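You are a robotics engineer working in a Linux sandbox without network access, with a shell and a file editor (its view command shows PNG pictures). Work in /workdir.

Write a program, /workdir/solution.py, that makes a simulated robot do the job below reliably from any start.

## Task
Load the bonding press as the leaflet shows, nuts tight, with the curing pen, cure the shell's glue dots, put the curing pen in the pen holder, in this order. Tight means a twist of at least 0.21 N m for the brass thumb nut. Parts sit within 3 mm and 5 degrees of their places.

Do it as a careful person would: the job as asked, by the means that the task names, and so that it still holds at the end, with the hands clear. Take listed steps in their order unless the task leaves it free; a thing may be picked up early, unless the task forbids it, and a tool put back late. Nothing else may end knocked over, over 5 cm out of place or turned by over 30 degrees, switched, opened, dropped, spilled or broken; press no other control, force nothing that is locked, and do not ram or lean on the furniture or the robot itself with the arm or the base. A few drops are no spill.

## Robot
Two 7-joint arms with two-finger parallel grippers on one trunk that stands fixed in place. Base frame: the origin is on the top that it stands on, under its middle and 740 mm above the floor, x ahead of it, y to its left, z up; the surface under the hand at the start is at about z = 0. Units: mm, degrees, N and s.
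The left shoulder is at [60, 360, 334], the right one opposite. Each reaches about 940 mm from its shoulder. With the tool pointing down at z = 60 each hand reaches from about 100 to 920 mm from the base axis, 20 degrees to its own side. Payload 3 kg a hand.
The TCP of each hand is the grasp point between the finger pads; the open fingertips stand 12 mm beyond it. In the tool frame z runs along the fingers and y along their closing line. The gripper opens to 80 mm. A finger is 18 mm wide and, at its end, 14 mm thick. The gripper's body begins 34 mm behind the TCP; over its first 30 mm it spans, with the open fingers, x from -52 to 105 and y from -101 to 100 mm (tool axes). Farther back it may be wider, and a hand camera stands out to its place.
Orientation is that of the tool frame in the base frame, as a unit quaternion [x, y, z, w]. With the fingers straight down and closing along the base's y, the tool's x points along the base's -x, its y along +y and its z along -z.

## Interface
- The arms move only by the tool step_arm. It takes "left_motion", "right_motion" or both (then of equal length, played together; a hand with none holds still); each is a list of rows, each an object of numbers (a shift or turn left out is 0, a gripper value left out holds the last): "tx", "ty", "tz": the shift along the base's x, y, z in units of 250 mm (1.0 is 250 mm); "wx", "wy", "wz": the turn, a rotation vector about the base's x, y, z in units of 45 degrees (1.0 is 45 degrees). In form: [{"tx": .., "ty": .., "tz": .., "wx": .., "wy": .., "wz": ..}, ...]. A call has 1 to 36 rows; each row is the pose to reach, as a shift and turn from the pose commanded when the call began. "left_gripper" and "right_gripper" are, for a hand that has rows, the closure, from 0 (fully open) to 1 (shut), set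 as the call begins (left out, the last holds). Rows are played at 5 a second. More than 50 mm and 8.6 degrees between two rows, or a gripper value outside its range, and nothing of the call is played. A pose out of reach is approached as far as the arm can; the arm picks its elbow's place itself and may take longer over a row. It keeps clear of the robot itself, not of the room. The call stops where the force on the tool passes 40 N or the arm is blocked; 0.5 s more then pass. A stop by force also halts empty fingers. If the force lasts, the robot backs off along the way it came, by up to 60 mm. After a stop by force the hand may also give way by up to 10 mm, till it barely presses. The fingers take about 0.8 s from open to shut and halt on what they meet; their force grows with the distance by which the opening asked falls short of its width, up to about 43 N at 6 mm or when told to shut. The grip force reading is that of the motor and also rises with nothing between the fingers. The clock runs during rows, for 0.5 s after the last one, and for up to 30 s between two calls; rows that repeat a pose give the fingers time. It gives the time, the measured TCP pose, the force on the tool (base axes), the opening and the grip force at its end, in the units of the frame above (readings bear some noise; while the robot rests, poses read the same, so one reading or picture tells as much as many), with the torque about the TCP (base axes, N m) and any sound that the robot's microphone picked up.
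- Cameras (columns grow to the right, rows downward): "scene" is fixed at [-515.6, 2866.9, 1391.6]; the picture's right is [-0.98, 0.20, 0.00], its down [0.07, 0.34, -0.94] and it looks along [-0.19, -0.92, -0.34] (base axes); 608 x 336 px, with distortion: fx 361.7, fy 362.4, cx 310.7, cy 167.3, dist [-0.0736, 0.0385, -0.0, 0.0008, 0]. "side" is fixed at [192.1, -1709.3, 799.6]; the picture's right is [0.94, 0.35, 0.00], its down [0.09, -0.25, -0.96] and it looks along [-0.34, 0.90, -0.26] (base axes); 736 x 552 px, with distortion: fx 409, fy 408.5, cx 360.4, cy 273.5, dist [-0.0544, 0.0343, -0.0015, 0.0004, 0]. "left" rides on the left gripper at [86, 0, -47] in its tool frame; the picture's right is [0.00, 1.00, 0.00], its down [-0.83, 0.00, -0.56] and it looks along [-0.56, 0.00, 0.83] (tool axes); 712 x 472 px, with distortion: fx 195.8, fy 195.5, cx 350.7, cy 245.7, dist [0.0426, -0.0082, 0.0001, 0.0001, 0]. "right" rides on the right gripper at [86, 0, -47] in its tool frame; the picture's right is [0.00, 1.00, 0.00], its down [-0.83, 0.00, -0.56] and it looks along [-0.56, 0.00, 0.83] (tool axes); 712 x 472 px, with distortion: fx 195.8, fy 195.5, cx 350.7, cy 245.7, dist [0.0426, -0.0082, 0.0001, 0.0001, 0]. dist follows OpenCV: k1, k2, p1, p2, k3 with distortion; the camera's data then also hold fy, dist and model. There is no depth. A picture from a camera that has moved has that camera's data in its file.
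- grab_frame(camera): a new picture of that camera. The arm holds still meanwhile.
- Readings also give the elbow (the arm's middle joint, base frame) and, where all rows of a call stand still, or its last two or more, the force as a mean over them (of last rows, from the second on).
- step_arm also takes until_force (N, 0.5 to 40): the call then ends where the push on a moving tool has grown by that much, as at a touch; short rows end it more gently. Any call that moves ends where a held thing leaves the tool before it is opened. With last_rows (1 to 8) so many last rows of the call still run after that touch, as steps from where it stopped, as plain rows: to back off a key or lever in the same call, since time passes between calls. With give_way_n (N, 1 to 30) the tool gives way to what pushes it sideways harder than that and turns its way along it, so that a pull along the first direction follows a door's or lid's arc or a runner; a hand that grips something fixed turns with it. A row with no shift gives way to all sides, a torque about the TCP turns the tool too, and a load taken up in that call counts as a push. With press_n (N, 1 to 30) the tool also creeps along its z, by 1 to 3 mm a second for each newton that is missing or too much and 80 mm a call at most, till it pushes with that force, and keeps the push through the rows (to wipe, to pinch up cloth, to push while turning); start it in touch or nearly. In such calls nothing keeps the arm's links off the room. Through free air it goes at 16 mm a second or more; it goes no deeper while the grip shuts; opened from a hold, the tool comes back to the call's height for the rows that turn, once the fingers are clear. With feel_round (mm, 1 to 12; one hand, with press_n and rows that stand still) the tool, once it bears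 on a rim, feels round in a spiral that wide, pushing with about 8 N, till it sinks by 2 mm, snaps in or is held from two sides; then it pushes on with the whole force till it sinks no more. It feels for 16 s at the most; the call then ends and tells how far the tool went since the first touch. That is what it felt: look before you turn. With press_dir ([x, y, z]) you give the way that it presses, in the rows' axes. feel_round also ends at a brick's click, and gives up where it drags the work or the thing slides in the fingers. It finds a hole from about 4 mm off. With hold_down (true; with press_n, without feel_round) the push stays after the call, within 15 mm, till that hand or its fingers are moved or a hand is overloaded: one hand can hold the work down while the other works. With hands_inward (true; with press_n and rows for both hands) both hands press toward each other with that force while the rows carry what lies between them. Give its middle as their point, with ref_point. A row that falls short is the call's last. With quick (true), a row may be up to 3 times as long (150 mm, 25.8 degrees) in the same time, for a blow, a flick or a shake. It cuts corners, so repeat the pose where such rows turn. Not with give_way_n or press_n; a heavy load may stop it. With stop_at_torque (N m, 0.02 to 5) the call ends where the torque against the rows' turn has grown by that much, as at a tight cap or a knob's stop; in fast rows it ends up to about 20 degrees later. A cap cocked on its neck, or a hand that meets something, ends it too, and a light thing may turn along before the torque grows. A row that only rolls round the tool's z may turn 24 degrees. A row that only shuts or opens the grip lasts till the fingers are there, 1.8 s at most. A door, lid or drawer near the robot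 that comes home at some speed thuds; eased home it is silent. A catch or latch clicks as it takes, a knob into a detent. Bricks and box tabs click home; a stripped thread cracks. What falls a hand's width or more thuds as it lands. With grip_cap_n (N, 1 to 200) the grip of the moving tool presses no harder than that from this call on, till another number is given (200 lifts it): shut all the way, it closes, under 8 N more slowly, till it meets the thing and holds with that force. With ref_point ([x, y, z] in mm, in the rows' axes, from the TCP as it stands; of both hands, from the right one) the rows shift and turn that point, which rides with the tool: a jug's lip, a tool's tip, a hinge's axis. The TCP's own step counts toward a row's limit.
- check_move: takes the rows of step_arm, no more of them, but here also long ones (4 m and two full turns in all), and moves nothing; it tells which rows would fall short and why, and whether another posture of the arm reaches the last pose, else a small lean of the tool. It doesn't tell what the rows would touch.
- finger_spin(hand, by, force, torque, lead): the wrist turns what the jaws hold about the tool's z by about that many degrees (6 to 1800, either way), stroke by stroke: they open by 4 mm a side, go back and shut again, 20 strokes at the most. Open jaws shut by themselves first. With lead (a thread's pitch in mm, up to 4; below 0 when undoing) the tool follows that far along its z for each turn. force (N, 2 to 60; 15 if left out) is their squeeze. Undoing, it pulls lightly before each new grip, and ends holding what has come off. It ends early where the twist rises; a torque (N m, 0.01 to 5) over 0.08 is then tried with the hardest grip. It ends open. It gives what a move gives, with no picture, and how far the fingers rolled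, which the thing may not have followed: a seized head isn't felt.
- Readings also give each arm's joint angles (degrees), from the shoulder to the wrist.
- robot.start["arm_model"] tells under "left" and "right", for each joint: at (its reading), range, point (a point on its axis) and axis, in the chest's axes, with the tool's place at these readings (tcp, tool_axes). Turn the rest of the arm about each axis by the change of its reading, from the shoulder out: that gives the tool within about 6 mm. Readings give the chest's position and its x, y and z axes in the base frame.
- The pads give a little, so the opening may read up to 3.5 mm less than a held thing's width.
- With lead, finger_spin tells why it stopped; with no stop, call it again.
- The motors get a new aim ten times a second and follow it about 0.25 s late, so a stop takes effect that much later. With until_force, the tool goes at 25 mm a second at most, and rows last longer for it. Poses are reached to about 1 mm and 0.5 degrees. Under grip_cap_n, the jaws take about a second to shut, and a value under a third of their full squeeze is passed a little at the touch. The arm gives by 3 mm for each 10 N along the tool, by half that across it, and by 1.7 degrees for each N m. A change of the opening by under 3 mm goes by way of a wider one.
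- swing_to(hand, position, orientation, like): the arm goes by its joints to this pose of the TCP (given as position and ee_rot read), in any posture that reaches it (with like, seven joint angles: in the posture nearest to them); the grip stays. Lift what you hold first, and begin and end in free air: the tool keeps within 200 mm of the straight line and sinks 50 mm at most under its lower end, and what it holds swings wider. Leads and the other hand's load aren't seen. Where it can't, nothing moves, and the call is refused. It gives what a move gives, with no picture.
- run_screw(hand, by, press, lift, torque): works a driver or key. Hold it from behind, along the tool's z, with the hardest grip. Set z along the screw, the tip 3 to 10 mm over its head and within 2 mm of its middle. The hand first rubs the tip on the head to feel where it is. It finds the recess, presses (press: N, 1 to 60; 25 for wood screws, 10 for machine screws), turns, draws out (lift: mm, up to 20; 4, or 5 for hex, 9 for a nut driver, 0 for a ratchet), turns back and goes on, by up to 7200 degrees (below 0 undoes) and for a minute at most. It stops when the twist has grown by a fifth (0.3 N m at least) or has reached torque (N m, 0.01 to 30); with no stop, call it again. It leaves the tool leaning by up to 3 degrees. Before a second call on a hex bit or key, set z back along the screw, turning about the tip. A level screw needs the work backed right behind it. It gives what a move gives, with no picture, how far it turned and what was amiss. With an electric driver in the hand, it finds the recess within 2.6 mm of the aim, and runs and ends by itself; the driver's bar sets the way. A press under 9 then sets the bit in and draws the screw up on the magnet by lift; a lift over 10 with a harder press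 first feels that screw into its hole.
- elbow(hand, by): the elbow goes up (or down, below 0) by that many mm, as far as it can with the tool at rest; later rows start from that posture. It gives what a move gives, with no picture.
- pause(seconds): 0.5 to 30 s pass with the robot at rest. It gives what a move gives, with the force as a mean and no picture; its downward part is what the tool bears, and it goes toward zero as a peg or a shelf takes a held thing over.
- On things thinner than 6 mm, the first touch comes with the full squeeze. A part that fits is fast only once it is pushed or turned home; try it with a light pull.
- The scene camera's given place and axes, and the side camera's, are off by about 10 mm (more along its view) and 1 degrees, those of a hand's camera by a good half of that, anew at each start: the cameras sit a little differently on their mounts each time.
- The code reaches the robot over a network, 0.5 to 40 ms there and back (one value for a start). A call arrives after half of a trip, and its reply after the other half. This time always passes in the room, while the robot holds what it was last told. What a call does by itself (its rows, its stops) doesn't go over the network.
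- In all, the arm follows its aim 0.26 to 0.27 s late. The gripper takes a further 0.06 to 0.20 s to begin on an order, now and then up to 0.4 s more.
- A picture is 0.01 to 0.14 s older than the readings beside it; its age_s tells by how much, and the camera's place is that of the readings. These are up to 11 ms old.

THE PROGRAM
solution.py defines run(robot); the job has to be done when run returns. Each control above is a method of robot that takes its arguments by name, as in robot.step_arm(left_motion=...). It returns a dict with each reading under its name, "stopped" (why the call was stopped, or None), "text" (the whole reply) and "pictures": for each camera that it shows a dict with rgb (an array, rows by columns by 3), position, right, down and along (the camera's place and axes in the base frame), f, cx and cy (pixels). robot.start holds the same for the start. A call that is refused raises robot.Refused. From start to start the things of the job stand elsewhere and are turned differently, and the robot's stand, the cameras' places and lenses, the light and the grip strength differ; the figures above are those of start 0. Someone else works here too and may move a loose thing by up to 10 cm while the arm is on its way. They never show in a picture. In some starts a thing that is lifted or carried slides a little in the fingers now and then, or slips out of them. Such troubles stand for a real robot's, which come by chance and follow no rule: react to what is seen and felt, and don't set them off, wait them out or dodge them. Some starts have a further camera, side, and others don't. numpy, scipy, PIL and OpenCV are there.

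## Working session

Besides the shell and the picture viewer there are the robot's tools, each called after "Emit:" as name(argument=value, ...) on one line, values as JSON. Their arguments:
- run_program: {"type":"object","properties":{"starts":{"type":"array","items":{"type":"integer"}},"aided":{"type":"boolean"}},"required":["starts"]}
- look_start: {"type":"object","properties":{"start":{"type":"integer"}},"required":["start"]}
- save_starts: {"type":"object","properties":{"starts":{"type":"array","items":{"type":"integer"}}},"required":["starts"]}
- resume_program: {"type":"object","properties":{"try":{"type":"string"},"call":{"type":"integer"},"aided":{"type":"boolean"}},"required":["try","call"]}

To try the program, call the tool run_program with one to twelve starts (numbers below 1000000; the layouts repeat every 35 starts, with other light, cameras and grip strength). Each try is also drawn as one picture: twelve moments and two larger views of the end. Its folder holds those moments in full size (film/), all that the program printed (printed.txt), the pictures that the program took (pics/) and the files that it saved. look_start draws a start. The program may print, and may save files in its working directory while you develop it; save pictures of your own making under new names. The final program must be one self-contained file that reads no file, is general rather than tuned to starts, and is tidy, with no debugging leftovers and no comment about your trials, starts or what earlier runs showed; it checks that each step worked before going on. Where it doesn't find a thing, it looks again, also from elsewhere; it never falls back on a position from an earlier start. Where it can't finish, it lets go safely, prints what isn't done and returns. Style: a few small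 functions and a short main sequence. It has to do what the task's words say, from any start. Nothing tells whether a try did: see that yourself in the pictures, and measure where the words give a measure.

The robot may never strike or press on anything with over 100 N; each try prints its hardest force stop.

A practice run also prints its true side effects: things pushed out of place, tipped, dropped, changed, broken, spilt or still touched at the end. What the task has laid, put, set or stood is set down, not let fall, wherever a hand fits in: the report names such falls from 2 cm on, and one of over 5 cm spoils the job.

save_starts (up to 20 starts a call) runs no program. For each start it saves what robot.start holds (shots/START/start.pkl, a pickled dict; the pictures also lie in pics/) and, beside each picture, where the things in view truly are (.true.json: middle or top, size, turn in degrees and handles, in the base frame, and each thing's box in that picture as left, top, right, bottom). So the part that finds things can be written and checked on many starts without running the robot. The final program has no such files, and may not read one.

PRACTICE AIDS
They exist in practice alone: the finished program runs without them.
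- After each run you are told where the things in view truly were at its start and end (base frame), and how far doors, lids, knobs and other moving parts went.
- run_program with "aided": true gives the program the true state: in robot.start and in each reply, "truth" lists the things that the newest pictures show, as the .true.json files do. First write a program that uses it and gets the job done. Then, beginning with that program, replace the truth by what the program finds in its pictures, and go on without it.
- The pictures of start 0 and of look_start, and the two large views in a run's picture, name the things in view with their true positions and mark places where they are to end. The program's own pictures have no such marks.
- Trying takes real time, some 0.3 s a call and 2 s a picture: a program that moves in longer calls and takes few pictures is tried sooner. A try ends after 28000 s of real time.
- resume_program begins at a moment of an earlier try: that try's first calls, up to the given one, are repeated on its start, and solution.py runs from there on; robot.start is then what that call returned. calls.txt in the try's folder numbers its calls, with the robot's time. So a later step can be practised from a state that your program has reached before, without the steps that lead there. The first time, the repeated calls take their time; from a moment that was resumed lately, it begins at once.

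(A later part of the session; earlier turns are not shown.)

```bash
cd /workdir && cat src/p3*.py
```

```text
# ---------------------------------------------------------------- the things on the bench

@dataclass(eq=False)
class Kind:
    """A sort of thing, in its own frame: origin under its middle, x along its length."""
    name: str
    marks: list  # the edges by which it is found
    edges: list  # the edges by which it is measured
    solids: list  # (x, y, length, width, height) blocks; width 0 makes a cylinder
    period: float = 180  # the turn after which it looks the same; 0 where it is round
    sure: float = .3  # the least contrast of the real thing
    entry: float = 5  # how far above its seat it is still free
    drop: float = 30  # from how far above its seat it is lowered
    play: float = 2  # stopping higher than this, it has not gone in
    then: 'Kind' = None  # what a fallen thing becomes when it is rolled over, its +x end upward
    roll: float = 90  # how far it is rolled; it settles the rest of the quarter turn by itself
    favour: float = 0  # added to its contrast where it is weighed against other ways that the thing may lie

    @property
    def moves(self):
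        return SLIDE if self.period else SHIFT

    @property
    def upright(self):
        return self.then.upright if self.then else self

    @property
    def is_ready(self):
        """Whether one grip can take it to its seat."""
        return not self.then or self.then is self.upright and self.roll == 90


@dataclass(eq=False)
class Thing:
    kind: Kind
    p: np.ndarray
    rot: Rot
    score: float = 0.
    mark: float = 0.
    placed: bool = False
    checked: bool = False

    @property
    def yaw(self):
        return bearing(self.rot.apply([1, 0, 0]))

    @property
    def tilt(self):
        return np.degrees(np.arccos(np.clip(self.rot.apply(UP)[2], -1, 1)))

    def point(self, local):
        return self.p + self.rot.apply(local)

    def within(self, frame):
        return Thing(self.kind, frame.rot.inv().apply(self.p - frame.p), frame.rot.inv() * self.rot)

    def out_of(self, frame):
        return Thing(self.kind, frame.p + frame.rot.apply(self.p), frame.rot * self.rot)

    def taken_as(self, kind):
        """A fallen thing described from the foot that it has once it is rolled over into another kind."""
        if kind is self.kind:
            return self
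        rot, points = self.rot * Rot.from_euler('y', self.kind.roll, degrees=True), self.point(block_corners(*self.kind.solids[0]))
        middle, up = points.mean(0), rot.apply(UP)
        return Thing(kind, middle - up * max((middle - points) @ up), rot)


def block_corners(x, y, length, width, height):
    outline = corners(length / 2, width / 2) if width else [length / 2 * heading(a)[:2] for a in range(0, 360, 30)]
    return np.array([(x + u, y + v, z) for u, v in outline for z in (0, height)])


def slanted(edge, x, up):
    """An edge printed on a sheet that leans back by 27 degrees."""
    lean = Rot.from_euler('x', 63, degrees=True)
    return edge._replace(points=lean.apply(edge.points + [x, up, 0]), normals=lean.apply(edge.normals))


def wedge(width, height):
    return [(0, 40 + z / 2, width, 90, z + 12) for z in np.arange(0, height, 12)]


DOTS = corners(45, 19)
PLATE_TOP = 17.7
SHELL_FLOOR, SHELL_RIM, GLASS_TOP = DECK + 3, DECK + 13, DECK + 17
RIM_CLEAR = SHELL_RIM + 13  # the lowest TCP height at which the fingertips clear the shell
STUD_START = 106.  # the foot of a nut that rests on a stud's tip
NUT_SEAT = GLASS_TOP + PLATE_TOP
PITCH = 1.25
TWIST = .3  # N m
SPIN_GRIP = 25  # N
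MARK = .22

PIN = Kind('locating pin', [], [circles(MIDDLE, r, 30, 'shine') for r in (4.4, 5.1)], [(0, 0, 14, 0, 31)], 0, .25, 15, 40, 4)
SHELL = Kind('shell', [circles(DOTS, 4.5, 12, 'amber')], [circles(DOTS, 4.5, 13, 'amber')], [(0, 0, 104, 58, 13)], 180, .47, 24, 45, 4)
DISPLAY = Kind('display', [rectangle(56, 20, 12, 'green')], [rectangle(56, 20, 9, 'green'), rectangle(56, 20, 9, 'light')],
               [(0, 0, 64, 26, 9)], 180, .3, 15, 35, 9)
GLASS = Kind('glass', [rectangle(104, 58, 12, 'teal')], [rectangle(104, 58, 4, 'teal', FAR), rectangle(104, 58, 0, 'teal', NEAR)],
             [(0, 0, 104, 58, 4)], 180, .25, 11, 35)
PLATE = Kind('pressure plate', [circles(DOTS, 10, 18, 'brass'), rectangle(188, 60, 12, 'dark')],
             [circles(DOTS, 9.5, PLATE_TOP, 'brass'), circles(DOTS, 7, PLATE_TOP, 'brass', sign=-1)],
             [(0, 0, 188, 60, 18), (0, 0, 32, 0, 45)], 180, .22, 33, 50)
NUT = Kind('thumb nut', [circles(MIDDLE, 14, 12, 'brass')],
           [circles(MIDDLE, 14, 14, 'brass', FAR), circles(MIDDLE, 4.2, 14, 'brass', NEAR, -1)], [(0, 0, 28, 0, 14)], 0, .4, 8, 35, 3)
PEN = Kind('curing pen', [circles(MIDDLE, 10, 110, 'purple')],
           [circles(MIDDLE, 8.5, 119.5, 'purple', FAR)] + [circles(MIDDLE, 9, z, 'purple', SIDE) for z in (60, 70, 105, 115)],
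           [(0, 0, 18, 0, 122)], 0, .3, 55, 70, 5)
LYING_PIN = Kind('fallen pin', flanks([(-6, 5.5), (13, 5.5)], 7, 'shine'),
                 flanks([(-15.5, 0), (-15.5, 3.6), (-5.5, 3.6), (-5.5, 6.3), (9, 6.3), (15.3, 4.3), (15.3, 0)], 7, 'shine')
                 + [band(-5.5, 7, 'shine', signed=False)], [(0, 0, 31, 14, 14)], 360, .33, then=PIN, favour=.12)
LYING_PEN = Kind('fallen pen', [rectangle(92, 18, 9, 'purple', middle=(15, 0)), rectangle(6, 18, 15, 'light', middle=(-29, 0))],
                 flanks([(-31, 0), (-31, 9), (57, 9), (61, 5), (61, 0)], 9, 'purple') + [band(-27.5, 9, 'light')],
                 [(0, 0, 122, 18, 18)], 360, .4, then=PEN)
UPTURNED_PIN = Kind('upturned pin', [], [circles(MIDDLE, 2.6, 31, 'shine'), circles(MIDDLE, 7, 21, 'shine')],
                    PIN.solids, 0, .25, then=LYING_PIN, roll=70, favour=.12)
NUT_ON_RIM = Kind('nut on its rim', [rectangle(13, 28, 14, 'brass')],
                  flanks([(-7, 0), (-7, 8), (-2.5, 8), (-2.5, 14), (7.5, 14), (7.5, 0)], 14, 'brass'),
                  [(0, 0, 14, 28, 28)], 360, .3, then=NUT, roll=70)
UPTURNED_NUT = Kind('upturned nut', NUT.marks, [circles(MIDDLE, 14, 9, 'brass', FAR), NUT.edges[1]],
                    NUT.solids, 0, .4, then=NUT_ON_RIM, roll=78, favour=-.05)
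DISPLAY_ON_END = Kind('display on its end', [], [], [(0, 0, 9, 26, 64)], 360, then=DISPLAY, roll=82)
UPTURNED_DISPLAY = Kind('upturned display', [rectangle(64, 26, 9, 'pine')], [rectangle(64, 26, 8, 'pine')],
                        DISPLAY.solids, 180, .3, then=DISPLAY_ON_END)
SHELL_ON_END = Kind('shell on its end', [], [], [(0, 0, 13, 58, 104)], 360, then=SHELL, roll=85)
UPTURNED_SHELL = Kind('upturned shell', [rectangle(104, 58, 12, 'slate')], [rectangle(104, 58, 12, 'slate')],
                      SHELL.solids, 180, .3, then=SHELL_ON_END)
FALLEN = {PIN: [LYING_PIN, UPTURNED_PIN], PEN: [LYING_PEN], NUT: [NUT_ON_RIM, UPTURNED_NUT],
          DISPLAY: [UPTURNED_DISPLAY], SHELL: [UPTURNED_SHELL]}
# The edges that show best in the fingers and on the press, where they are not the usual ones.
IN_HAND = {PIN: [circles(MIDDLE, 4.8, 30.6, 'shine', sign=0)], PEN: [circles(MIDDLE, 7, 122, 'dark', FAR)]}
IN_PLACE = {PIN: [circles(MIDDLE, 4.7, 30.2, 'shine', NEAR)]}
LEAFLET = Kind('leaflet', [rectangle(116, 40, 40, 'dark', middle=(100, 22)), rectangle(80, 40, 44, 'dark', middle=(-100, 24))],
               [line([(205, 0), (-205, 0)], 0, 'light', spacing=7), slanted(rectangle(114, 64, 0, 'dark'), 101, 46)],
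               wedge(440, 265), 360, .25)
CARD = Kind('card', [rectangle(140, 12, 0, 'dark')], [rectangle(140, 12, 3, 'dark')], wedge(210, 125), 360)
PRESS = Kind('press', [], [], [(0, 0, 200, 120, 8), (0, 0, 188, 106, DECK), (56, 0, 9, 22, 85), (-56, 0, 9, 22, 85)]
             + [(x, y, 10, 0, 111) for x, y in STUDS] + [(x, y, 13, 0, DECK + 2) for x, y in HOLES])
HOLDER = Kind('pen holder', [], [], [(0, 0, 80, 80, 10), (0, 0, 38, 0, 55)])
ARM_BASE = Kind('arm base', [], [], [(0, 0, 140, 0, 430), (0, 0, 168, 0, 2), (-60, 0, 186, 196, 25), (-70, 0, 170, 140, 140)])
TRUNK = Kind('trunk', [], [], [(0, 0, 104, 0, 330), (0, 0, 124, 0, 2), (-96, 0, 110, 0, 900)])
WALL = Kind('wall', [], [], [(470, 0, 100, 1900, 45), (560, 0, 140, 1900, 900)])  # from the press
SEATS = {PIN: [(*hole, DECK - 10) for hole in HOLES], SHELL: [(0, 0, DECK)], DISPLAY: [(0, 0, SHELL_FLOOR)],
         GLASS: [(0, 0, SHELL_RIM)], PLATE: [(0, 0, GLASS_TOP)], NUT: [(*stud, STUD_START) for stud in STUDS]}


def measure(kind, p, yaw, views):
    """Fits a thing that stands level; the glass may also lie on its rest, at any slope."""
    views = sorted((view for view in views if view.sees(p + UP * kind.edges[0].points[0, 2])), key=lambda view: view.remoteness(p))[:4]
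    if kind is GLASS:
        p, rot, _ = best_fit(kind.edges, [p + UP * z for z in (0, 7, 14)], [turn(yaw)], views, SLIDE)
        return Thing(kind, *fit(kind.edges, p, rot, views, FREE))
    if kind in (LYING_PIN, NUT_ON_RIM):
        places = [p + shift * heading(yaw) for shift in (-5, 0, 5)]
        return Thing(kind, *best_fit(kind.edges, places, [turn(yaw), turn(yaw + 180)], views, SLIDE, 1.))
    return Thing(kind, *fit(kind.edges, p, turn(yaw), views, kind.moves, 1 if kind is UPTURNED_PIN else max(2, kind.solids[0][2] / 70)))


def distinct(things, apart):
    """The things without those that lie on an earlier one."""
    return [thing for k, thing in enumerate(things) if all(gap(thing.p, other.p) > apart for other in things[:k])]


def measure_at(seat, views):
    """Fits a part at its place or close to it; the display may have come to rest aslant."""
    kind, edges = seat.kind, IN_PLACE.get(seat.kind, seat.kind.edges)
    p, rot, score = fit(edges, seat.p, seat.rot, views, kind.moves, 1. if len(views) < 2 else 3.)
    return Thing(kind, *fit(edges, p, rot, views, FREE, .5)) if kind is DISPLAY else Thing(kind, p, rot, score)


def sits_in(thing, seat):
    return (thing.score > (.6 if thing.kind is PIN else thing.kind.sure / 2) and np.linalg.norm(thing.p - seat.p) < 2.5
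            and np.degrees((thing.rot * seat.rot.inv()).magnitude()) < 4)


def hole_is_empty(pin, views):
    p, _, score = fit(RING, at_height(pin.p, 0), pin.rot, views, SHIFT, 1.)
    return score > .3 and gap(p, pin.p) < 1.5


class Bench:
    """Where everything is, and how much room that leaves."""

    def __init__(self, press, hands):
        self.press, self.pen_home = press, None
        self.fixed = [press, Thing(TRUNK, np.zeros(3), turn(0)), Thing(WALL, press.p, turn(0))]
        self.fixed += [Thing(ARM_BASE, at_height(hand.base, 0), turn(0)) for hand in hands]
        self.things = []
        self.grid = Chart(press.p + [70, 0, 0], (560, 1000), 2)
        self.top = Chart(press.p + [46, 0, 0], (372, 670), 2)
        self.low = np.zeros((len(self.grid.x), len(self.grid.y)), np.float32)

    def placed(self, kind):
        return [thing for thing in self.things if thing.kind is kind and thing.placed]

    def loose(self, kind):
        return [thing for thing in self.things if thing.kind.upright is kind and (kind is PEN or not thing.placed)]

    def seats(self, kind):
        """The empty places that are meant for a kind."""
        seats = [self.pen_home] if kind is PEN else [Thing(kind, self.press.point(p), self.press.rot) for p in SEATS[kind]]
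        return [replace(seat, placed=True) for seat in seats if all(gap(seat.p, thing.p) > 10 for thing in self.placed(kind))]

    def lacks(self, kind):
        return sum(not thing.placed for thing in self.loose(kind)) < len(self.seats(kind))

    def levels(self):
        """Charts of the surfaces on the press that something may have fallen on."""
        return [Chart(at_height(self.press.p, z), (110, 110), 2) for z in (DECK, SHELL_RIM, GLASS_TOP, NUT_SEAT)]

    def cells(self, points):
        return tuple(((points[..., k] - axis[0]) / self.grid.cell + .5).clip(0, len(axis) - 1).astype(int)
                     for k, axis in enumerate((self.grid.x, self.grid.y)))

    def on_top(self, p):
        return self.top.x[0] + 60 < p[0] < self.top.x[-1] - 60 and self.top.y[0] + 60 < p[1] < self.top.y[-1] - 60

    def fill(self, heights, points, z):
        cv2.fillConvexPoly(heights, cv2.convexHull(np.int32(np.stack(self.cells(points)[::-1], -1))), float(z))

    def heights(self, without=()):
        """The height of what stands on each cell of the grid."""
        blocks = [thing.point(block_corners(*solid)) for thing in self.fixed + self.things if thing not in without
                  for solid in thing.kind.solids]
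        heights = np.zeros_like(self.low)
        for block in sorted(blocks, key=lambda block: block[:, 2].max()):
            self.fill(heights, block, block[:, 2].max())
        return np.maximum(heights, self.low)

    def unknown_part(self, view, heights, level):
        """The view without what is known to stand above a level."""
        height, width = view.open.shape
        rays = view.rays(np.stack(np.meshgrid(np.arange(1.5, width, 4), np.arange(1.5, height, 4)), -1))
        rays /= -np.minimum(rays[..., 2:], -.05)
        levels = [*np.arange(level + 1.5, 130, 6), *np.arange(130, view.eye[2] - 30, 25)]
        known = np.any([heights[self.cells(view.eye + rays * (view.eye[2] - z))] > z for z in levels], 0)
        return view.without(cv2.dilate(cv2.resize(np.uint8(known), (width, height)), np.ones((5, 5))) > 0)

    def search(self, kind, views, chart, count=1, share=1., yaws=None):
        """The things of a kind that show on a chart, outside what is known, with that share of the real thing's contrast."""
        heights = self.heights()
        floor = heights[self.cells(chart.points(0))] - chart.level
        free = (floor > -1) & (floor < (17 if kind is GLASS else 1))
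        if chart.level:
            free = cv2.erode(np.uint8(free), np.ones((7, 7))) > 0
        if not free.any() or not views:
            return []
        if kind.upright is PIN:  # they have no colour, so that parts of other things could pass for them
            views = [self.unknown_part(view, heights, chart.level) for view in views]
        if not kind.marks:  # a standing pin has a bright top and a dark foot
            foot = cv2.dilate(chart.spots(views, 0., -1, 15), np.ones((3, 3)))
            scores = np.sqrt(chart.spots(views, 31., 1, 7.5).clip(0, 1) * foot.clip(0, .8))
            yaws = 0 * scores
        else:
            scores, yaws = chart.match(views, kind.marks, np.arange(0, kind.period or 1, 6) if yaws is None else yaws)
        peaks = chart.peaks(np.where(free, scores, -9), yaws, count + 2)
        things = [replace(measure(kind, p, yaw, views), mark=score) for score, p, yaw in peaks if score > MARK]
        things = distinct(sorted(things, key=lambda thing: -thing.mark * max(thing.score, 0)), 13)
        return [thing for thing in things if thing.score > share * kind.sure][:count]

    def spot(self, kind, views, charts, share):
        """What looks like a thing of a kind, upright or fallen, the likeliest first."""
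        found = [thing for shape, chart in product([kind, *FALLEN.get(kind, [])], charts) for thing in self.search(shape, views, chart, 2, share)]
        return distinct(sorted(found, key=lambda thing: -thing.score - thing.kind.favour), 20)

    def note_racks(self, views, chart):
        """Marks the blue rack and the glass's rest as obstacles."""
        points = chart.points(0)
        blue = (chart.draw(views, 6., 'blue') > .4) & (points[..., 0] < self.top.x[-1] - 30)
        blue = cv2.morphologyEx(np.uint8(blue), cv2.MORPH_CLOSE, np.ones((11, 11)))
        count, labels = cv2.connectedComponents(cv2.dilate(blue, np.ones((3, 3))))
        for label in range(1, count):
            self.fill(self.low, points[labels == label], 14)

    def take_stock(self, views):
        """Finds the furniture first, so that what is printed on it isn't taken for a part. Tells whether all is there."""
        back = Chart(self.press.p + [290, 0, 0], (130, 670), 2)
        for kind in LEAFLET, CARD:
            self.fixed += self.search(kind, views, back, yaws=np.arange(-117, -62, 3))
        for pen in self.search(PEN, views, self.top):
            self.pen_home = measure(PEN, pen.p + 6 * UP, 0, views)
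            self.things.append(replace(self.pen_home, placed=True))
            self.fixed.append(Thing(HOLDER, at_height(self.pen_home.p, 0), turn(0)))
        self.note_racks(views, self.top)
        for kind in PLATE, SHELL, DISPLAY, NUT, GLASS, PIN:
            self.things += self.search(kind, views, self.top, len(SEATS[kind]))
        return not any(map(self.lacks, SEATS)) and {LEAFLET, CARD, HOLDER} <= {thing.kind for thing in self.fixed}
```

```bash
cd /workdir && cat src/p4*.py
```

```text
# ---------------------------------------------------------------- finding room for the hand

def block_points(low, high, spacing=6.):
    """Points all over the surface of a block."""
    points = np.array(list(product(*(np.linspace(a, b, int((b - a) / spacing) + 2) for a, b in zip(low, high)))))
    return points[(np.isclose(points, low) | np.isclose(points, high)).any(1)]


@lru_cache
def hand_points(opening):
    """The hand's surface in the tool frame, and how much of a margin each point keeps from what is below it."""
    half = opening / 2
    fingers = [((-9.5, half, -8), (9.5, half + 13.5, 12)), ((-13, half + 6, -24), (13, half + 20, -8)),
               ((-13, half + 12, -35), (13, half + 27, -24))]
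    blocks = [block_points(*block, 4.) * [1, side, 1] for block in fingers for side in (1, -1)]
    blocks += [block_points(*block) for block in (((-22, -101, -60), (22, 101, -35)), ((-31, -102, -115), (31, 102, -60)),
                                                  ((-53, -19, -90), (-28, 19, -44)), ((70, -19, -80), (110, 19, -36)),
                                                  ((30, -8, -95), (70, 8, -60)))]
    points = np.concatenate(blocks + [block_points((-50, -50, -300), (50, 92, -110), 14.)])
    return points, np.clip(-points[:, 2] / 35, 0, 1)


@lru_cache
def thing_points(kind):
    return np.concatenate([block_points((x - length / 2, y - (width or length) / 2, 0), (x + length / 2, y + (width or length) / 2, height))
                           for x, y, length, width, height in kind.solids])


class Room:
    """Tells by how many mm a hand, and what it carries, clears everything; -1 where it doesn't."""
    MARGINS = 0, 2, 4, 8, 12

    def __init__(self, bench, without=()):
        self.cells, heights = bench.cells, bench.heights(without)
        self.maps = [cv2.dilate(heights, cv2.getStructuringElement(cv2.MORPH_ELLIPSE, (m + 1, m + 1))) for m in self.MARGINS]

    def __call__(self, pose, opening, held=None):
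        points, weights = hand_points(round(opening))
        if held:
            load = held.point(thing_points(held.kind))
            points, weights = np.concatenate([points, load]), np.concatenate([weights, np.ones(len(load))])
        points = pose.p + points @ pose.rot.as_matrix().T
        cells, z = self.cells(points), points[:, 2]
        for margin, heights in zip(self.MARGINS[::-1], self.maps[::-1]):
            close = z - weights * margin <= heights[cells]
            if not close.any():
                return margin
            cells, z, weights = (cells[0][close], cells[1][close]), z[close], weights[close]
        return -1

    def along(self, start, end, opening, held=None):
        count = int(gap(start.p, end.p) / 12) + 2
        least = self.MARGINS[-1]
        for p in np.linspace(start.p, end.p, count):
            if (least := min(least, self(end._replace(p=p), opening, held))) < 0:
                break
        return least


def hop(hand, start, end, room, opening, held, lowest):
    """The lowest clear way from one pose to another: up, round the arm's base, and down."""
    def lifted(pose, z):
        azimuth, radius, _, roll, lean = hand.polar(pose)
        while radius < 400 and (radius < 200 + z / 5 or hand.slack(hand.unpolar(azimuth, radius, z, roll, lean)) < 0 < hand.slack(pose)):
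            radius += 10
        return hand.unpolar(azimuth, radius, z, roll, lean) if z > pose.p[2] else pose

    for z in np.arange(max(min(start.p[2], end.p[2]), lowest), 460, 15):
        first, last = lifted(start, z), lifted(end, z)
        path = [first] + hand.arc(first, last)
        if (all(room(pose.shifted(-8 * UP), opening, held) >= 8 for pose in path)
                and all(gap(a.p, b.p) < 1 or room.along(a, b, opening, held) >= 0 for a, b in ((start, first), (last, end)))):
            return path + [end]
    return None


def route(hand, start, end, room, opening, held=None, lowest=100):
    """A clear way from one pose to another. A long way to or from the other arm's base passes a point in front, to stay low there."""
    rest = room, opening, held, lowest
    near, far = sorted((start, end), key=hand.elbow_room)
    if hand.elbow_room(near) < 0 < hand.side * hand.polar(far)[0] + 20:
        via = hand.unpolar(-35 * hand.side, 370, 200, *hand.polar(near)[3:])
        if all(legs := [hop(hand, start, via, *rest), hop(hand, via, end, *rest)]):
            return legs[0] + legs[1]
    return hop(hand, start, end, *rest)


# ---------------------------------------------------------------- choosing a grip

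class Hold(namedtuple('Hold', 'height width wide narrow turns leans ahead', defaults=[0])):
    """A way to hold a thing: the TCP's height over its foot, the width between the pads, the openings to come and
    to leave with, the hand's turns against it (None for any), the leans by merit, and how far ahead the TCP is."""

    def skew(self, thing, yaw):
        """By how much the jaws turn a thing into line with them."""
        return wrap(yaw - thing.yaw, 90) if self.turns else 0

    def pose(self, thing, yaw, lean):
        return Pose(thing.point([0, 0, self.height]) + self.ahead * heading(yaw - self.skew(thing, yaw)), wrap(yaw), lean)

    def load(self, thing, pose):
        """The gripped thing in the tool frame, with its x axis as near to the hand's yaw as its symmetry allows."""
        skew = self.skew(thing, pose.yaw)
        yaw = pose.yaw - wrap(pose.yaw - thing.yaw - skew, thing.kind.period or 1e-9)
        held = Thing(thing.kind, pose.p + turn(skew).apply(thing.p - pose.p), turn(yaw)).within(pose)
        return replace(held, p=held.p * [1, 0, 1])


ANY_LEAN = 10, 0, 20, -10, 30, -20, 40, 50, 55
HOLDS = {
    PIN: [Hold(24, 14, 30, 24, None, ANY_LEAN), Hold(24, 14, 21, 21, None, ANY_LEAN), Hold(24, 14, 21, 21, None, ANY_LEAN, 6)],
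    SHELL: [Hold(16, 58, 76, 65, (0, 180), (10, 0, 20, 30, -10)), Hold(16, 58, 66, 65, (0, 180), (10, 0, 20, 30, 40, -10))],
    DISPLAY: [Hold(16, 26, 44, 34, (0, 180), (0,)), Hold(16, 26, 33, 34, (0, 180), (0,))],
    GLASS: [Hold(12.8, 58, 76, 65, (0, 180), (0,)), Hold(12.8, 58, 66, 65, (0, 180), (0,))],
    PLATE: [Hold(38, 32, 52, 44, None, (0, 10, 20, 30))],
    NUT: [Hold(16, 28, 46, 38, None, (0,)), Hold(16, 28, 36, 38, None, (0,))],
    PEN: [Hold(111, 18, 40, 30, None, (0, 10, 20, 30, 40))],
    LYING_PIN: [Hold(16.2, 14, 30, 24, (0,), (45, 40, 50, 35), 10), Hold(15.5, 14, 30, 24, (180,), (-20, -15, -10), -10)],
    LYING_PEN: [Hold(16.5, 18, 36, 30, (0,), (45, 40, 35, 30), 45), Hold(15.5, 18, 36, 30, (180,), (-20, -15, -10), -45)],
    UPTURNED_PIN: [Hold(20, 14, 30, 24, None, (50, 45), 7)],
    UPTURNED_NUT: [Hold(16.2, 28, 42, 38, None, (52, 50), 5)],
    NUT_ON_RIM: [Hold(19, 28, 42, 38, (0,), (50, 45, 55), 8)],
    UPTURNED_DISPLAY: [Hold(16.2, 26, 42, 36, (0, 180), (50, 46), 23)],
    DISPLAY_ON_END: [Hold(54, 26, 42, 34, (0,), (60, 56, 65), 10)],
    UPTURNED_SHELL: [Hold(16.2, 58, 76, 68, (0, 180), (45, 40, 50, 35), 38)],
    SHELL_ON_END: [Hold(90, 58, 76, 66, (0,), (62, 58, 70), 9.5)],
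}
# Ways that only do for setting a thing down in a better place.
SPARE_HOLDS = {
    PIN: [Hold(29, 14, 21, 21, None, (*range(-30, 66, 10), 65), ahead) for ahead in (0, 6, -5)],
    SHELL: [Hold(16, 58, 66, 65, (0, 180), (-20, 50, *ANY_LEAN[:7]), ahead) for ahead in (0, 25, -25)],
    DISPLAY: [Hold(16, 26, 36, 34, (0, 180), ANY_LEAN[:8], ahead) for ahead in (0, 22, -22)]
    + [Hold(16, 64, 76, 74, (90, -90), ANY_LEAN[:8])]
    + [Hold(16, 26, 56, 34, (20, -20, 38, -38, 160, -160, 142, -142), ANY_LEAN[:8], ahead) for ahead in (0, 18, -18)],
    PLATE: [Hold(38, 32, 44, 44, None, (40, 50, 60, -10))],
    NUT: [Hold(16, 28, 38, 38, None, (10, 20, 30, 40, 45, -10, -20))],
    LYING_PIN: [Hold(13.5, 14, 24, 22, (0, 180), (0,)), Hold(16.2, 14, 22, 22, (0, 180), (10, 20, 30, 40, 50, -10, -20)),
                Hold(13.5, 31, 42, 40, (90, -90), (0,)), Hold(16.2, 31, 42, 40, (90, -90), (15, 30, 45, -15))],
    LYING_PEN: [Hold(16.2, 18, 30, 28, (0, 180), (0, 10, 20, 30, 40, -10, -20), ahead) for ahead in (0, 35, -35)],
    NUT_ON_RIM: [Hold(21, 28, 40, 38, (0, 180), ANY_LEAN, ahead) for ahead in (0, 6)],
    DISPLAY_ON_END: [Hold(58, 26, 42, 36, (0, 180), ANY_LEAN)],
    SHELL_ON_END: [Hold(98, 58, 76, 68, (0, 180), ANY_LEAN)],
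}
SPARE_HOLDS |= {kind: HOLDS[kind.upright] + SPARE_HOLDS[kind.upright]
                for kind in (UPTURNED_PIN, UPTURNED_NUT, UPTURNED_DISPLAY, UPTURNED_SHELL)}
Grip = namedtuple('Grip', 'hand hold thing take put goal')


def by_price(options):
    return sorted(options, key=lambda option: option[0])


def strain(hand, pose, room):
    """A price for working close to things, near the ends of the arm's range, or with the upper arm upright, where it jerks."""
    wrist = hand.wrist(pose)
    upright = abs(np.hypot(np.hypot(*wrist[:2]) - 82.5, wrist[2] - 316) - 393)
    return ({0: 60, 2: 25, 4: 8, 8: 2}.get(room, 0) + abs(hand.polar(pose)[3]) / 25 + max(0, 25 - hand.slack(pose)) / 2.5
            + max(0, 30 - upright) / 3 + max(0, -hand.elbow_room(pose)) / 2)


def has_reach(hand, pose):
    return min(hand.slack(pose.shifted(UP * rise)) for rise in (0, 40, 80)) > 0


def takes(hands, thing, holds, room):
    """The ways to take hold of a thing, each with its price."""
    for hand, (rank, hold) in product(hands, enumerate(holds)):
        for (order, lean), swing in product(enumerate(hold.leans), hold.turns or range(0, 360, 10)):
            pose = hold.pose(thing, thing.yaw + swing, lean)
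            if has_reach(hand, pose) and (margin := room(pose, hold.wide)) >= 0:
                yield strain(hand, pose, margin) + 4 * order + 6 * rank + 5 * hand.parked, hand, hold, pose


def pose_for(held, goal, yaw):
    """The hand's pose, at about that yaw, in which a held thing stands as the goal."""
    held = held.taken_as(goal.kind)
    up = held.rot.apply(UP)
    pose = Pose(goal.p, yaw, np.degrees(np.arctan2(up[0], -up[2])))
    if goal.kind.period:
        pose = pose._replace(yaw=yaw + wrap(goal.yaw - held.out_of(pose).yaw, goal.kind.period))
    return pose.shifted(-pose.rot.apply(held.p))


def puts(hand, held, goal, opening, room):
    """The ways to set a held thing down as the goal, each with its price."""
    for yaw in np.arange(0, 360, goal.kind.period or 30):
        pose = pose_for(held, goal, yaw)
        if has_reach(hand, pose) and (margin := room(pose.shifted(goal.kind.play * UP), opening)) >= 0:
            yield strain(hand, pose, margin), pose


def grips(hands, thing, goals, holds, room):
    """The ways to take a thing and set it down as one of the goals, each with its price, the best first."""
    known, options = {}, []
    for (price, hand, hold, take), (number, goal) in product(takes(hands, thing, holds, room), enumerate(goals)):
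        key = hand, hold, goal, take.lean, thing.kind.period and round(take.yaw - hold.skew(thing, take.yaw))
        if key not in known:
            known[key] = list(puts(hand, hold.load(thing, take), goal, hold.narrow, room))
        options += [(price + more + 8 * number / len(goals), Grip(hand, hold, thing, take, put, goal)) for more, put in known[key]]
    return by_price(options)


def all_holds(kind):
    return HOLDS.get(kind, []) + SPARE_HOLDS.get(kind, [])


def slides(bench, hands, thing):
    """The straight ways on which a thing can be slid to where it can be gripped, each with some of those grips, the best first."""
    room, outline, options = Room(bench, [thing]), thing.point(thing_points(thing.kind)), []
    holds, downhill = HOLDS[thing.kind][:1] + SPARE_HOLDS.get(thing.kind, []), at_height(thing.rot.apply(UP), 0)
    for way in map(heading, range(0, 360, 15)):
        start = least = room.maps[1][bench.cells(outline)].sum()
        for length in range(10, 280, 10):
            touching = room.maps[1][bench.cells(outline + length * way)].sum()
            if touching > least + start / 10 or not bench.on_top(thing.p + length * way):
                break
            least = min(least, touching)
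            moved = Thing(thing.kind, at_height(thing.p + length * way, 0), turn(thing.yaw))
            if length % 30 == 0 and touching == 0 and (ways := by_price(takes(hands, moved, holds, room))):
                options.append((length + 5 * ways[0][0] - 250 * way @ downhill, (length + 10) * way, ways[:6]))
                if ways[0][0] < 12:
                    break
    return [option[1:] for option in by_price(options)]


def touches(hands, thing, shift, room):
    """The poses in which the fingertips can bear on a thing all the way, as (hand, opening, pose), the best first."""
    top = thing.kind.solids[0][4]
    local = thing.rot.inv().apply(shift / np.linalg.norm(shift))
    spots = {PLATE: [(x, 0) for x in (35, -35, 75, -75)], SHELL: [(x, 0) for x in (0, 45, -45)],
             DISPLAY: [(x, 0) for x in (0, 24, -24)], GLASS: [(local[0] * 15, local[1] * 10)]}.get(thing.kind, MIDDLE)
    fingers = [(30, 0)] if thing.kind is GLASS else [(0, 0), (40, 27), (40, -27), (80, 47), (80, -47)]  # both fingertips bear, or only one
    options = []
    for (opening, aside), (rank, spot), lean, swing in product(fingers, enumerate(spots), (0, 10, -10, 20, -20, 30, 45, 55),
                                                               (90, -90) if thing.kind is GLASS else np.arange(0, 360, 7.5)):
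        pose = Pose(thing.point([*spot, 3 if thing.kind is SHELL and not rank and not aside else top]), thing.yaw + swing, lean)
        pose = pose.shifted(pose.rot.apply([9 * np.sign(lean), aside, -12]))
        if (margin := room(pose.shifted(2 * UP), opening)) >= 0:
            options += [(strain(hand, pose, margin) + abs(lean) / 3 + 3 * bool(rank) + abs(aside) / 2 + 5 * hand.parked, hand, opening, pose)
                        for hand in hands if has_reach(hand, pose) and has_reach(hand, pose.shifted(shift))]
    return ((hand, opening, pose) for _, hand, opening, pose in by_price(options)
            if room.along(pose.shifted(2 * UP), pose.shifted(2 * UP + shift), opening) >= 0)


def in_the_way(bench, hands, thing):
    """The loose things round a thing, first those that keep the hands from it."""
    def count(*without):
        return len(list(takes(hands, thing, all_holds(thing.kind), Room(bench, [thing, *without]))))

    others = [other for other in bench.things if other is not thing and not other.placed and gap(other.p, thing.p) < 220]
    return sorted(others, key=lambda other: (-count(other), gap(other.p, thing.p)))


def turned_about(kind, p):
    return [Thing(kind, p, turn(yaw)) for yaw in np.arange(0, kind.period or 1, 30)]


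def free_spots(bench, thing, kind):
    """Clear places on the bench where a thing can be set down as a kind."""
    clear = cv2.distanceTransform(np.uint8(bench.heights([thing]) == 0), cv2.DIST_L2, 3) * bench.grid.cell
    chart = Chart((400, bench.press.p[1], 0), (140, 540), 10)
    points = chart.points(0)
    need = max(kind.solids[0][2], thing.kind.solids[0][2]) / 2 + 10
    clear = clear[bench.cells(points)]
    scores = np.where(clear > min(need, 60), np.minimum(clear, need + 55) - abs(points[..., 1]) / 15, -99)
    spots = [spot for score, p, _ in chart.peaks(scores + 90, scores, 16, 70) if score > 0 for spot in turned_about(kind, p)]
    blocked = Room(bench, [thing]).maps[3] > 0
    return [spot for spot in spots if not blocked[bench.cells(spot.point(thing_points(kind)))].any()]
```

```bash
cd /workdir && cat src/p5*.py
```

```text
# ---------------------------------------------------------------- handling things

# How a hand stands to look at a place, by merit: its lean, and the slope at which the camera looks ahead.
STANCES = (25, -.2), (45, -.2), (10, .25), (0, .6), (0, 1.)
ASLANT = (0, .6), (0, 1.), (10, .25)
STRAIGHT_DOWN = (10, 0), (25, 0), (45, 0), (0, 0)


def lies_flat(thing):
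    return thing.tilt < 4


class Worker:
    """Both hands, and what they know of the bench."""

    def __init__(self, robot):
        self.robot = robot
        self.hands = [Hand(robot, 'left'), Hand(robot, 'right')]
        self.bench = None
        self.failed = []  # the poses at which the fingers did not get hold of a thing
        self.awkward = []  # things as they lay where no hand could take them on from
        self.bumps = 0  # how often a hand has met something on its way
        self.amber = dict.fromkeys(DOTS)  # the glue dots that are still to be cured, each with the first view of it

    # Getting about

    def allows(self, hand, poses):
        """Asks the robot whether the arm can follow the poses without meeting itself."""
        self.clear_way(hand)
        poses = poses if len(poses) <= 36 else [poses[int(k)] for k in np.linspace(0, len(poses) - 1, 36)]
        try:
            return 'every row is in reach' in self.robot.check_move(**{hand.name + '_motion': hand.rows(poses)})['text']
        except self.robot.Refused:
            return False

    def clear_way(self, hand):
        for other in self.hands:
            if other is not hand and not other.parked:
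                self.park(other)

    def park(self, hand):
        rest = hand.unpolar(60 * hand.side, 560, 380, 45 * hand.side, 0)
        hand.follow(self.way(hand, rest) or [hand.pose.at_height(380)])
        if hand.p[2] > HIGH:
            hand.swing_to(rest, AT_REST)
        if hand.error(rest) > 15:
            raise Trouble(f'the {hand.name} hand could not get out of the way')
        hand.parked = True

    def way(self, hand, pose, opening=None):
        if self.bench is None:
            return hand.arc(hand.pose, pose)
        return route(hand, hand.pose, pose, Room(self.bench), max(opening or 0, hand.width), hand.held,
                     HIGH if self.bumps else 100)

    def fly(self, hand, pose, opening=None):
        self.clear_way(hand)
        path = self.way(hand, pose, opening)
        hand.parked = False
        if path and not hand.follow(path, rest=1, opening=opening):
            if hand.held:
                self.check_width(hand)
            self.bumps += 1
            if self.bumps > 4:
                raise GiveUp('something keeps being in the way')
        if hand.error(pose) > 15:
            raise Trouble(f'the {hand.name} hand could not get to {pose.p.round()}')

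    # Looking

    def look_from(self, hand, pose):
        with suppress(Trouble):  # a picture from short of that pose does as well
            self.fly(hand, pose, 80)
        return hand.look()

    def view_of(self, hand, p, height, swing=0, stances=STANCES):
        """A picture of a place from that far above it, the hand swung round by about so much; None if out of reach."""
        room = Room(self.bench)
        for (lean, slope), extra in product(stances, (0, 25, -25, 55, -55)):
            pose = Pose(p, bearing(p - hand.base) + swing + extra, lean)
            pose = pose.shifted(height * (UP - slope * heading(pose.yaw)) - pose.rot.apply(CAMERA))
            if hand.slack(pose) > 0 and room(pose, 80) >= 8:
                path = route(hand, hand.pose, pose, room, 80)
                if path and self.allows(hand, path):
                    return self.look_from(hand, pose)
        return None

    def views_of(self, p, height, swings, stances=STANCES):
        """Pictures of a place from several sides, by the hand that is at work if it can."""
        views = []
        for hand in sorted(self.hands, key=lambda hand: gap(p, hand.base) + 300 * hand.parked):
            views += [view for swing in swings[len(views):] if (view := self.view_of(hand, p, height, swing, stances))]
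        return views

    def survey(self, stations):
        """Pictures of the whole bench from above."""
        views = []
        for hand in self.hands:
            for azimuth, radius, lean in stations:
                views.append(self.look_from(hand, hand.unpolar(azimuth * hand.side, radius, HIGH, 45 * hand.side, lean)))
            if hand.white is None:
                hand.white = bench_colour([view for view in views if view.hand is hand])
        return views

    def get_bearings(self):
        """Finds the press, calibrates both cameras on it, and finds everything else."""
        for hand in self.hands:
            hand.follow([hand.pose.at_height(max(hand.p[2], HIGH))])
        views = self.survey(STATIONS)
        p, yaw = find_press(views)
        self.bench = Bench(Thing(PRESS, p, turn(yaw)), self.hands)
        self.bench.low += 130  # nothing else is known yet, so keep above the height of the pen
        close = []
        for hand in self.hands[::-1]:
            close += [view for height, swing, first in ((300, 0, 0), (230, -70, 2), (160, 0, 2), (230, 70, 2))
                      if (view := self.view_of(hand, p + UP * DECK, height, swing, STANCES[first:] + STANCES[:first]))]
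        p, yaw = calibrate(close + [view for view in views if view.sees(p + UP * DECK) and gap(view.eye, p) < 300], p, yaw)
        self.bench = Bench(Thing(PRESS, p, turn(yaw)), self.hands)
        if not self.bench.take_stock(views):
            views += self.survey(OTHER_STATIONS)
            self.bench = Bench(self.bench.press, self.hands)
            self.bench.take_stock(views)
        if not self.bench.pen_home:
            raise Trouble('the curing pen is not in sight')

    def find(self, kind, views, charts):
        """Looks closely at what may be a thing of a kind. Where it is one, notes how it lies."""
        for guess in self.bench.spot(kind, views, charts, .6)[:3]:
            p = min((at_height(guess.p, chart.level) for chart in charts), key=lambda p: abs(p[2] - guess.p[2]))
            self.bench.things.append(guess)
            close = self.views_of(p, 150, (40, -40)) + self.views_of(p, 110, (40, -40), ASLANT)
            self.bench.things.remove(guess)
            reach = 30 + .6 * guess.kind.solids[0][2]
            if things := self.bench.spot(kind, close or views, [Chart(p, (reach, reach), 2)], .9):
                self.bench.things.append(replace(things[0], checked=True))
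                return

    def check_seats(self, kind):
        """Looks whether a thing has come to sit in a place that was empty."""
        if seats := self.bench.seats(kind):
            views = self.views_of(np.mean([seat.p for seat in seats], 0), 200 if kind is PEN else 170, (0, 60, -60))
            self.bench.things += [seat for seat in seats if sits_in(measure_at(seat, views), seat)]

    def check_pins(self):
        """Forgets the pins that are no longer in their holes."""
        views = self.views_of(self.bench.press.point([0, 0, DECK]), 190, (0,), STRAIGHT_DOWN)
        for pin in self.bench.placed(PIN):
            if hole_is_empty(pin, views):
                self.find_again(pin)

    def find_near(self, kind, p, reach=170):
        """Looks for a thing round where it was: in its place, on the bench and on the press."""
        if any(gap(p, seat.p) < 60 for seat in self.bench.seats(kind)):
            self.check_seats(kind)
        if self.bench.lacks(kind):
            views, chart = self.views_of(at_height(p, 0), 270, (0, 60, -60)), Chart(at_height(p, 0), (reach, reach), 2)
            if kind is GLASS and views:
                self.bench.note_racks(views, chart)
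            self.find(kind, views, [chart] + self.bench.levels())

    def find_again(self, thing, shift=0):
        self.bench.things.remove(thing)
        self.find_near(thing.kind.upright, thing.p + shift)

    def loose(self, kind):
        """The things of a kind that lie about; looks over the whole bench again if none is known."""
        for stations in OTHER_STATIONS, STATIONS:
            if not self.bench.loose(kind):
                self.find(kind, self.survey(stations), [self.bench.top] + self.bench.levels())
        if not self.bench.loose(kind):
            raise GiveUp(f'no {kind.name} is to be found')
        return self.bench.loose(kind)

    def recheck(self, thing, view):
        """Measures a thing afresh. If it is gone from its place, looks for it and reports the trouble."""
        kind = thing.kind
        p, rot, score = fit(kind.edges, thing.p, thing.rot, [view], kind.moves, 1.)
        if score > kind.sure and gap(p, thing.p) < 3.5:
            thing.p, thing.rot = p, rot
        elif not (thing.checked and score > kind.sure / 3):
            self.find_again(thing)
            raise Trouble(f'the {kind.name} is not where it was')
        thing.checked = False

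    # Taking and setting down

    def hover(self, room, pose, opening):
        """A pose short of a grip, from which the camera sees the thing."""
        near = pose.shifted(30 * UP)
        back = near.shifted(-70 * pose.rot.apply(UP))
        return back if room.along(back, near, opening) >= min(4, room(pose, opening)) else near.shifted(70 * UP)

    def way_in(self, hand, pose, opening, room, onward=()):
        """The way down to a pose if the robot says that it can go there, and on from there; else None."""
        there = route(hand, hand.pose, self.hover(room, pose, opening), room, opening)
        there = there and there + [pose.shifted(30 * UP), pose]
        return there if there and self.allows(hand, there + list(onward)) else None

    def has_failed(self, pose):
        return sum(gap(pose.p, other.p) < 4 and abs(wrap(pose.yaw - other.yaw, 180)) < 25 for other in self.failed) > 1

    def choose(self, thing, goals, holds):
        """The best grip that the robot says it can make, or None."""
        room, refusals = Room(self.bench, [thing]), Counter()
        for _, grip in grips(self.hands, thing, goals, holds, room):
            hand, hold, _, take, put, goal = grip
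            taking, putting = (hand, round(take.yaw), take.lean), (hand, round(put.yaw), round(put.lean), goal)
            if refusals[taking] or refusals[putting] > 1 or refusals[hand] > 60 or self.has_failed(take):
                continue
            if not (there := self.way_in(hand, take, hold.wide, room)):
                refusals.update([taking, hand])
                continue
            lifted, over = take.shifted(thing.kind.drop * UP), put.shifted(goal.kind.drop * UP)
            onward = route(hand, lifted, over, room, hold.width, hold.load(thing, take))
            if onward and self.allows(hand, there + [lifted] + onward + [put]):
                return grip
            refusals.update([putting, hand])
        return None

    def aim(self, hand, goal):
        """The best pose in which the hand can bring what it holds to the goal, or None."""
        for end, planned in (hand.grip.goal, hand.grip.put), (hand.grip.thing, hand.grip.take):
            if goal.kind is end.kind and np.linalg.norm(goal.p - end.p) < 3:
                return pose_for(hand.held, goal, planned.yaw)
        options = puts(hand, hand.held, goal, hand.grip.hold.narrow, Room(self.bench))
        for _, pose in sorted(options, key=lambda option: option[0] + abs(wrap(option[1].yaw - hand.pose.yaw)) / 10):
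            path = self.way(hand, pose.shifted(goal.kind.drop * UP))
            if path and self.allows(hand, path + [pose]):
                return pose
        return None

    def bring_over(self, hand, goal):
        if not (pose := self.aim(hand, goal)):
            raise Trouble(f'the {hand.name} hand cannot bring the {goal.kind.name} there')
        self.fly(hand, pose.shifted(goal.kind.drop * UP))

    def close_on(self, hand, pose, hold):
        """Lowers the open fingers round a thing and shuts them; False, with the hand clear again, if they miss it."""
        hand.follow([pose.shifted(30 * UP), pose.shifted(22 * UP)], speed=25)
        hand.settle(pose.shifted(22 * UP))
        if hand.follow([pose.shifted(1.5 * UP)], speed=5, until_force=6) and hand.settle(pose):
            hand.set_opening(0)
            if -3.5 < hand.width - hold.width < 1.5:
                return True
        self.let_go(hand, hold.wide)
        self.failed.append(pose)
        return False

    def take(self, grip):
        """Looks once more, grips the thing and lifts it."""
        hand, hold, thing, planned = grip[:4]
        self.fly(hand, self.hover(Room(self.bench, [thing]), planned, hold.wide), hold.wide)
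        yaw = thing.yaw
        if thing.kind.edges:
            self.recheck(thing, hand.look())
        pose = hold.pose(thing, planned.yaw + wrap(thing.yaw - yaw, 180) * bool(hold.turns), planned.lean)
        if not self.close_on(hand, pose, hold):
            self.find_again(thing)
            raise Trouble(f'the fingers did not get hold of the {thing.kind.name}')
        hand.held, hand.grip = hold.load(thing, hand.pose), grip
        self.bench.things.remove(thing)
        hand.follow([pose.shifted(thing.kind.drop * UP)], speed=8)
        self.check_width(hand)

    def let_go(self, hand, opening):
        hand.set_opening(opening)
        hand.held = None
        hand.follow([hand.pose.shifted(12 * UP)], speed=6)
        hand.follow([hand.pose.shifted(45 * UP)], speed=25)

    def has_lost(self, hand):
        return hand.width < hand.grip.hold.width - 4.5 or 'left the' in (hand.stopped or '')

    def check_width(self, hand):
        if self.has_lost(hand):
            raise Trouble(f'the {hand.held.kind.name} slipped out of the fingers')

    def check_hold(self, hand):
        """Measures how far a held thing has slid down in the fingers."""
        self.check_width(hand)
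        load, kind = hand.held.out_of(hand), hand.held.kind
        if not kind.then:
            places = [load.p - slip * UP for slip in (0, 4, 8)]
            p, _, score = best_fit(IN_HAND.get(kind, kind.edges), places, [load.rot], [hand.look()], RISE, 1.)
            if score > kind.sure / 2 and abs(p[2] - load.p[2]) > 1.3:
                hand.held = replace(load, p=p).within(hand)

    def is_down(self, hand, goal):
        def low_enough():
            return hand.held.out_of(hand).taken_as(goal.kind).p[2] < goal.p[2] + goal.kind.play

        self.check_width(hand)
        if not low_enough():
            self.check_hold(hand)
        return low_enough()

    def lower(self, hand, goal):
        """Lowers a held thing till it bears; where it lands on a rim, feels for the way in."""
        self.check_hold(hand)
        pose = pose_for(hand.held, goal, hand.pose.yaw)
        start = pose.shifted((goal.kind.entry if goal.placed else 8) * UP)
        hand.follow([start], speed=12)
        hand.settle(start, .35)
        end = pose.at_height(max(pose.p[2] - 6, RIM_CLEAR if goal.kind is DISPLAY and goal.placed else 0))
        hand.follow([end], speed=2.5, until_force=4)
        if self.is_down(hand, goal):
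            return True
        if goal.placed:
            hand.step([{}] * 5, press_n=10, feel_round=4, press_dir=[0, 0, -1])
        return self.is_down(hand, goal)

    def carry(self, hand, goal):
        """Takes a held thing to its goal and lowers it there."""
        self.bring_over(hand, goal)
        height = hand.p[2]
        for _ in range(3):
            if self.lower(hand, goal):
                return
            hand.follow([hand.pose.at_height(height)], speed=10)
        raise Trouble(f'the {goal.kind.name} would not go into its place')

    def set_down(self, hand, goal):
        self.carry(hand, goal)
        self.let_go(hand, hand.grip.hold.narrow)
        self.bench.things.append(goal)

    def put_back(self, hand):
        """Sets a held thing down where it came from; the pen goes into its holder."""
        self.set_down(hand, self.bench.seats(PEN)[0] if hand.held.kind is PEN else hand.grip.thing)

    def slide(self, thing, shift):
        """Bears on a thing with the fingertips and slides it; False where no hand can."""
        room = Room(self.bench, [thing, *(self.bench.placed(thing.kind) if thing.placed else [])])
        for hand, opening, pose in islice(touches(self.hands, thing, shift, room), 30):
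            if self.way_in(hand, pose, opening, room, [pose.shifted(shift / 2), pose.shifted(shift)]):
                self.fly(hand, self.hover(room, pose, opening), opening)
                if not thing.placed:
                    self.recheck(thing, hand.look())
                hand.follow([pose.shifted(30 * UP), pose.shifted(22 * UP)], speed=25)
                hand.settle(pose.shifted(22 * UP), 1.)
                hand.follow([pose.shifted(-12 * UP)], speed=3, until_force=2)
                steps = int(np.linalg.norm(shift) / 4) + 1
                for count in np.diff([*range(0, steps, 33), steps]):
                    path = [hand.pose.shifted(shift * max(k, 0) / steps) for k in range(-2, count + 1)]
                    hand.step(hand.rows(path), press_n=11, press_dir=[0, 0, -1])
                hand.follow([hand.pose.shifted(40 * UP)], speed=12)
                return True
        return False

    def stopovers(self, thing, kind, holds):
        """Places where a thing can be set down as a kind and easily be taken on from, the best first."""
        room, prices = Room(self.bench, [thing]), {}
        spots = [spot for spot in free_spots(self.bench, thing, kind)
                 if not any(other.kind is kind and gap(other.p, spot.p) < 30 for other in self.awkward)]
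        for spot in dict.fromkeys(grip.goal for _, grip in grips(self.hands, thing, spots, holds, room)):
            goals = self.bench.seats(kind.upright) if kind.is_ready else turned_about(kind.then, spot.p)
            prices |= {spot: price for price, _ in grips(self.hands, spot, goals, HOLDS[kind], room)[:1]}
            if len(prices) > 11:
                break
        return sorted(prices, key=prices.get)

    def move_aside(self, thing, kind, holds):
        """Sets a thing down on a stopover, as its own kind or rolled over into the next; False where no hand can."""
        if not (grip := lies_flat(thing) and self.choose(thing, self.stopovers(thing, kind, holds), holds)):
            return False
        self.take(grip)
        self.set_down(grip.hand, grip.goal)
        if kind is not thing.kind and kind.edges:
            self.find_again(grip.goal)
        return True

    def bring_out(self, thing):
        """Rolls a fallen thing over, or moves a thing to where it is more easily taken; False where no hand can."""
        kind = thing.kind
        if not kind.is_ready and self.move_aside(thing, kind.then, HOLDS[kind]):
            return True
        self.awkward.append(thing)
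        if self.move_aside(thing, kind, all_holds(kind)):
            return True
        if kind.solids[0][4] < 20 and thing.p[2] < DECK / 2:  # nothing that would topple, and nothing on the press
            room = Room(self.bench, [thing])
            for shift, ways in slides(self.bench, self.hands, thing)[:40]:
                if any(self.way_in(hand, pose, hold.wide, room) for _, hand, hold, pose in ways) and self.slide(thing, shift):
                    self.find_again(thing, shift * .7)
                    return True
        return False

    def pick_for(self, goals):
        """Takes up a thing of the goals' kind, in a grip that will do for one of them."""
        kind = goals[0].kind
        for _ in range(8):
            for thing in sorted(self.loose(kind), key=lambda thing: (thing.kind is kind, gap(thing.p, self.bench.press.p))):
                if grip := thing.kind.is_ready and lies_flat(thing) and self.choose(thing, goals, HOLDS[thing.kind]):
                    self.take(grip)
                    return grip
                if self.bring_out(thing):
                    break
            else:
                if not any(map(self.bring_out, in_the_way(self.bench, self.hands, thing))):
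                    break
        raise GiveUp(f'no hand can get at the {kind.name}')

    def recover(self):
        """Puts back what a hand still holds, or looks for what it has lost."""
        for hand in self.hands:
            if hand.held and self.has_lost(hand):
                kind, p, hand.held = hand.held.kind.upright, hand.p, None
                hand.follow([hand.pose.shifted(40 * UP)], speed=15)
                self.find_near(kind, p)
            elif hand.held:
                self.put_back(hand)

    def finish(self):
        """Lets go of anything that is still held, and takes the hands out of the way."""
        for hand in self.hands:
            with suppress(Trouble, GiveUp):
                if hand.held and not self.has_lost(hand):
                    self.put_back(hand)
            with suppress(Trouble):
                if hand.held:
                    hand.follow([hand.pose.at_height(0)], speed=5, until_force=3)
                    self.let_go(hand, hand.grip.hold.narrow)
                if not hand.parked:
                    self.park(hand)
```

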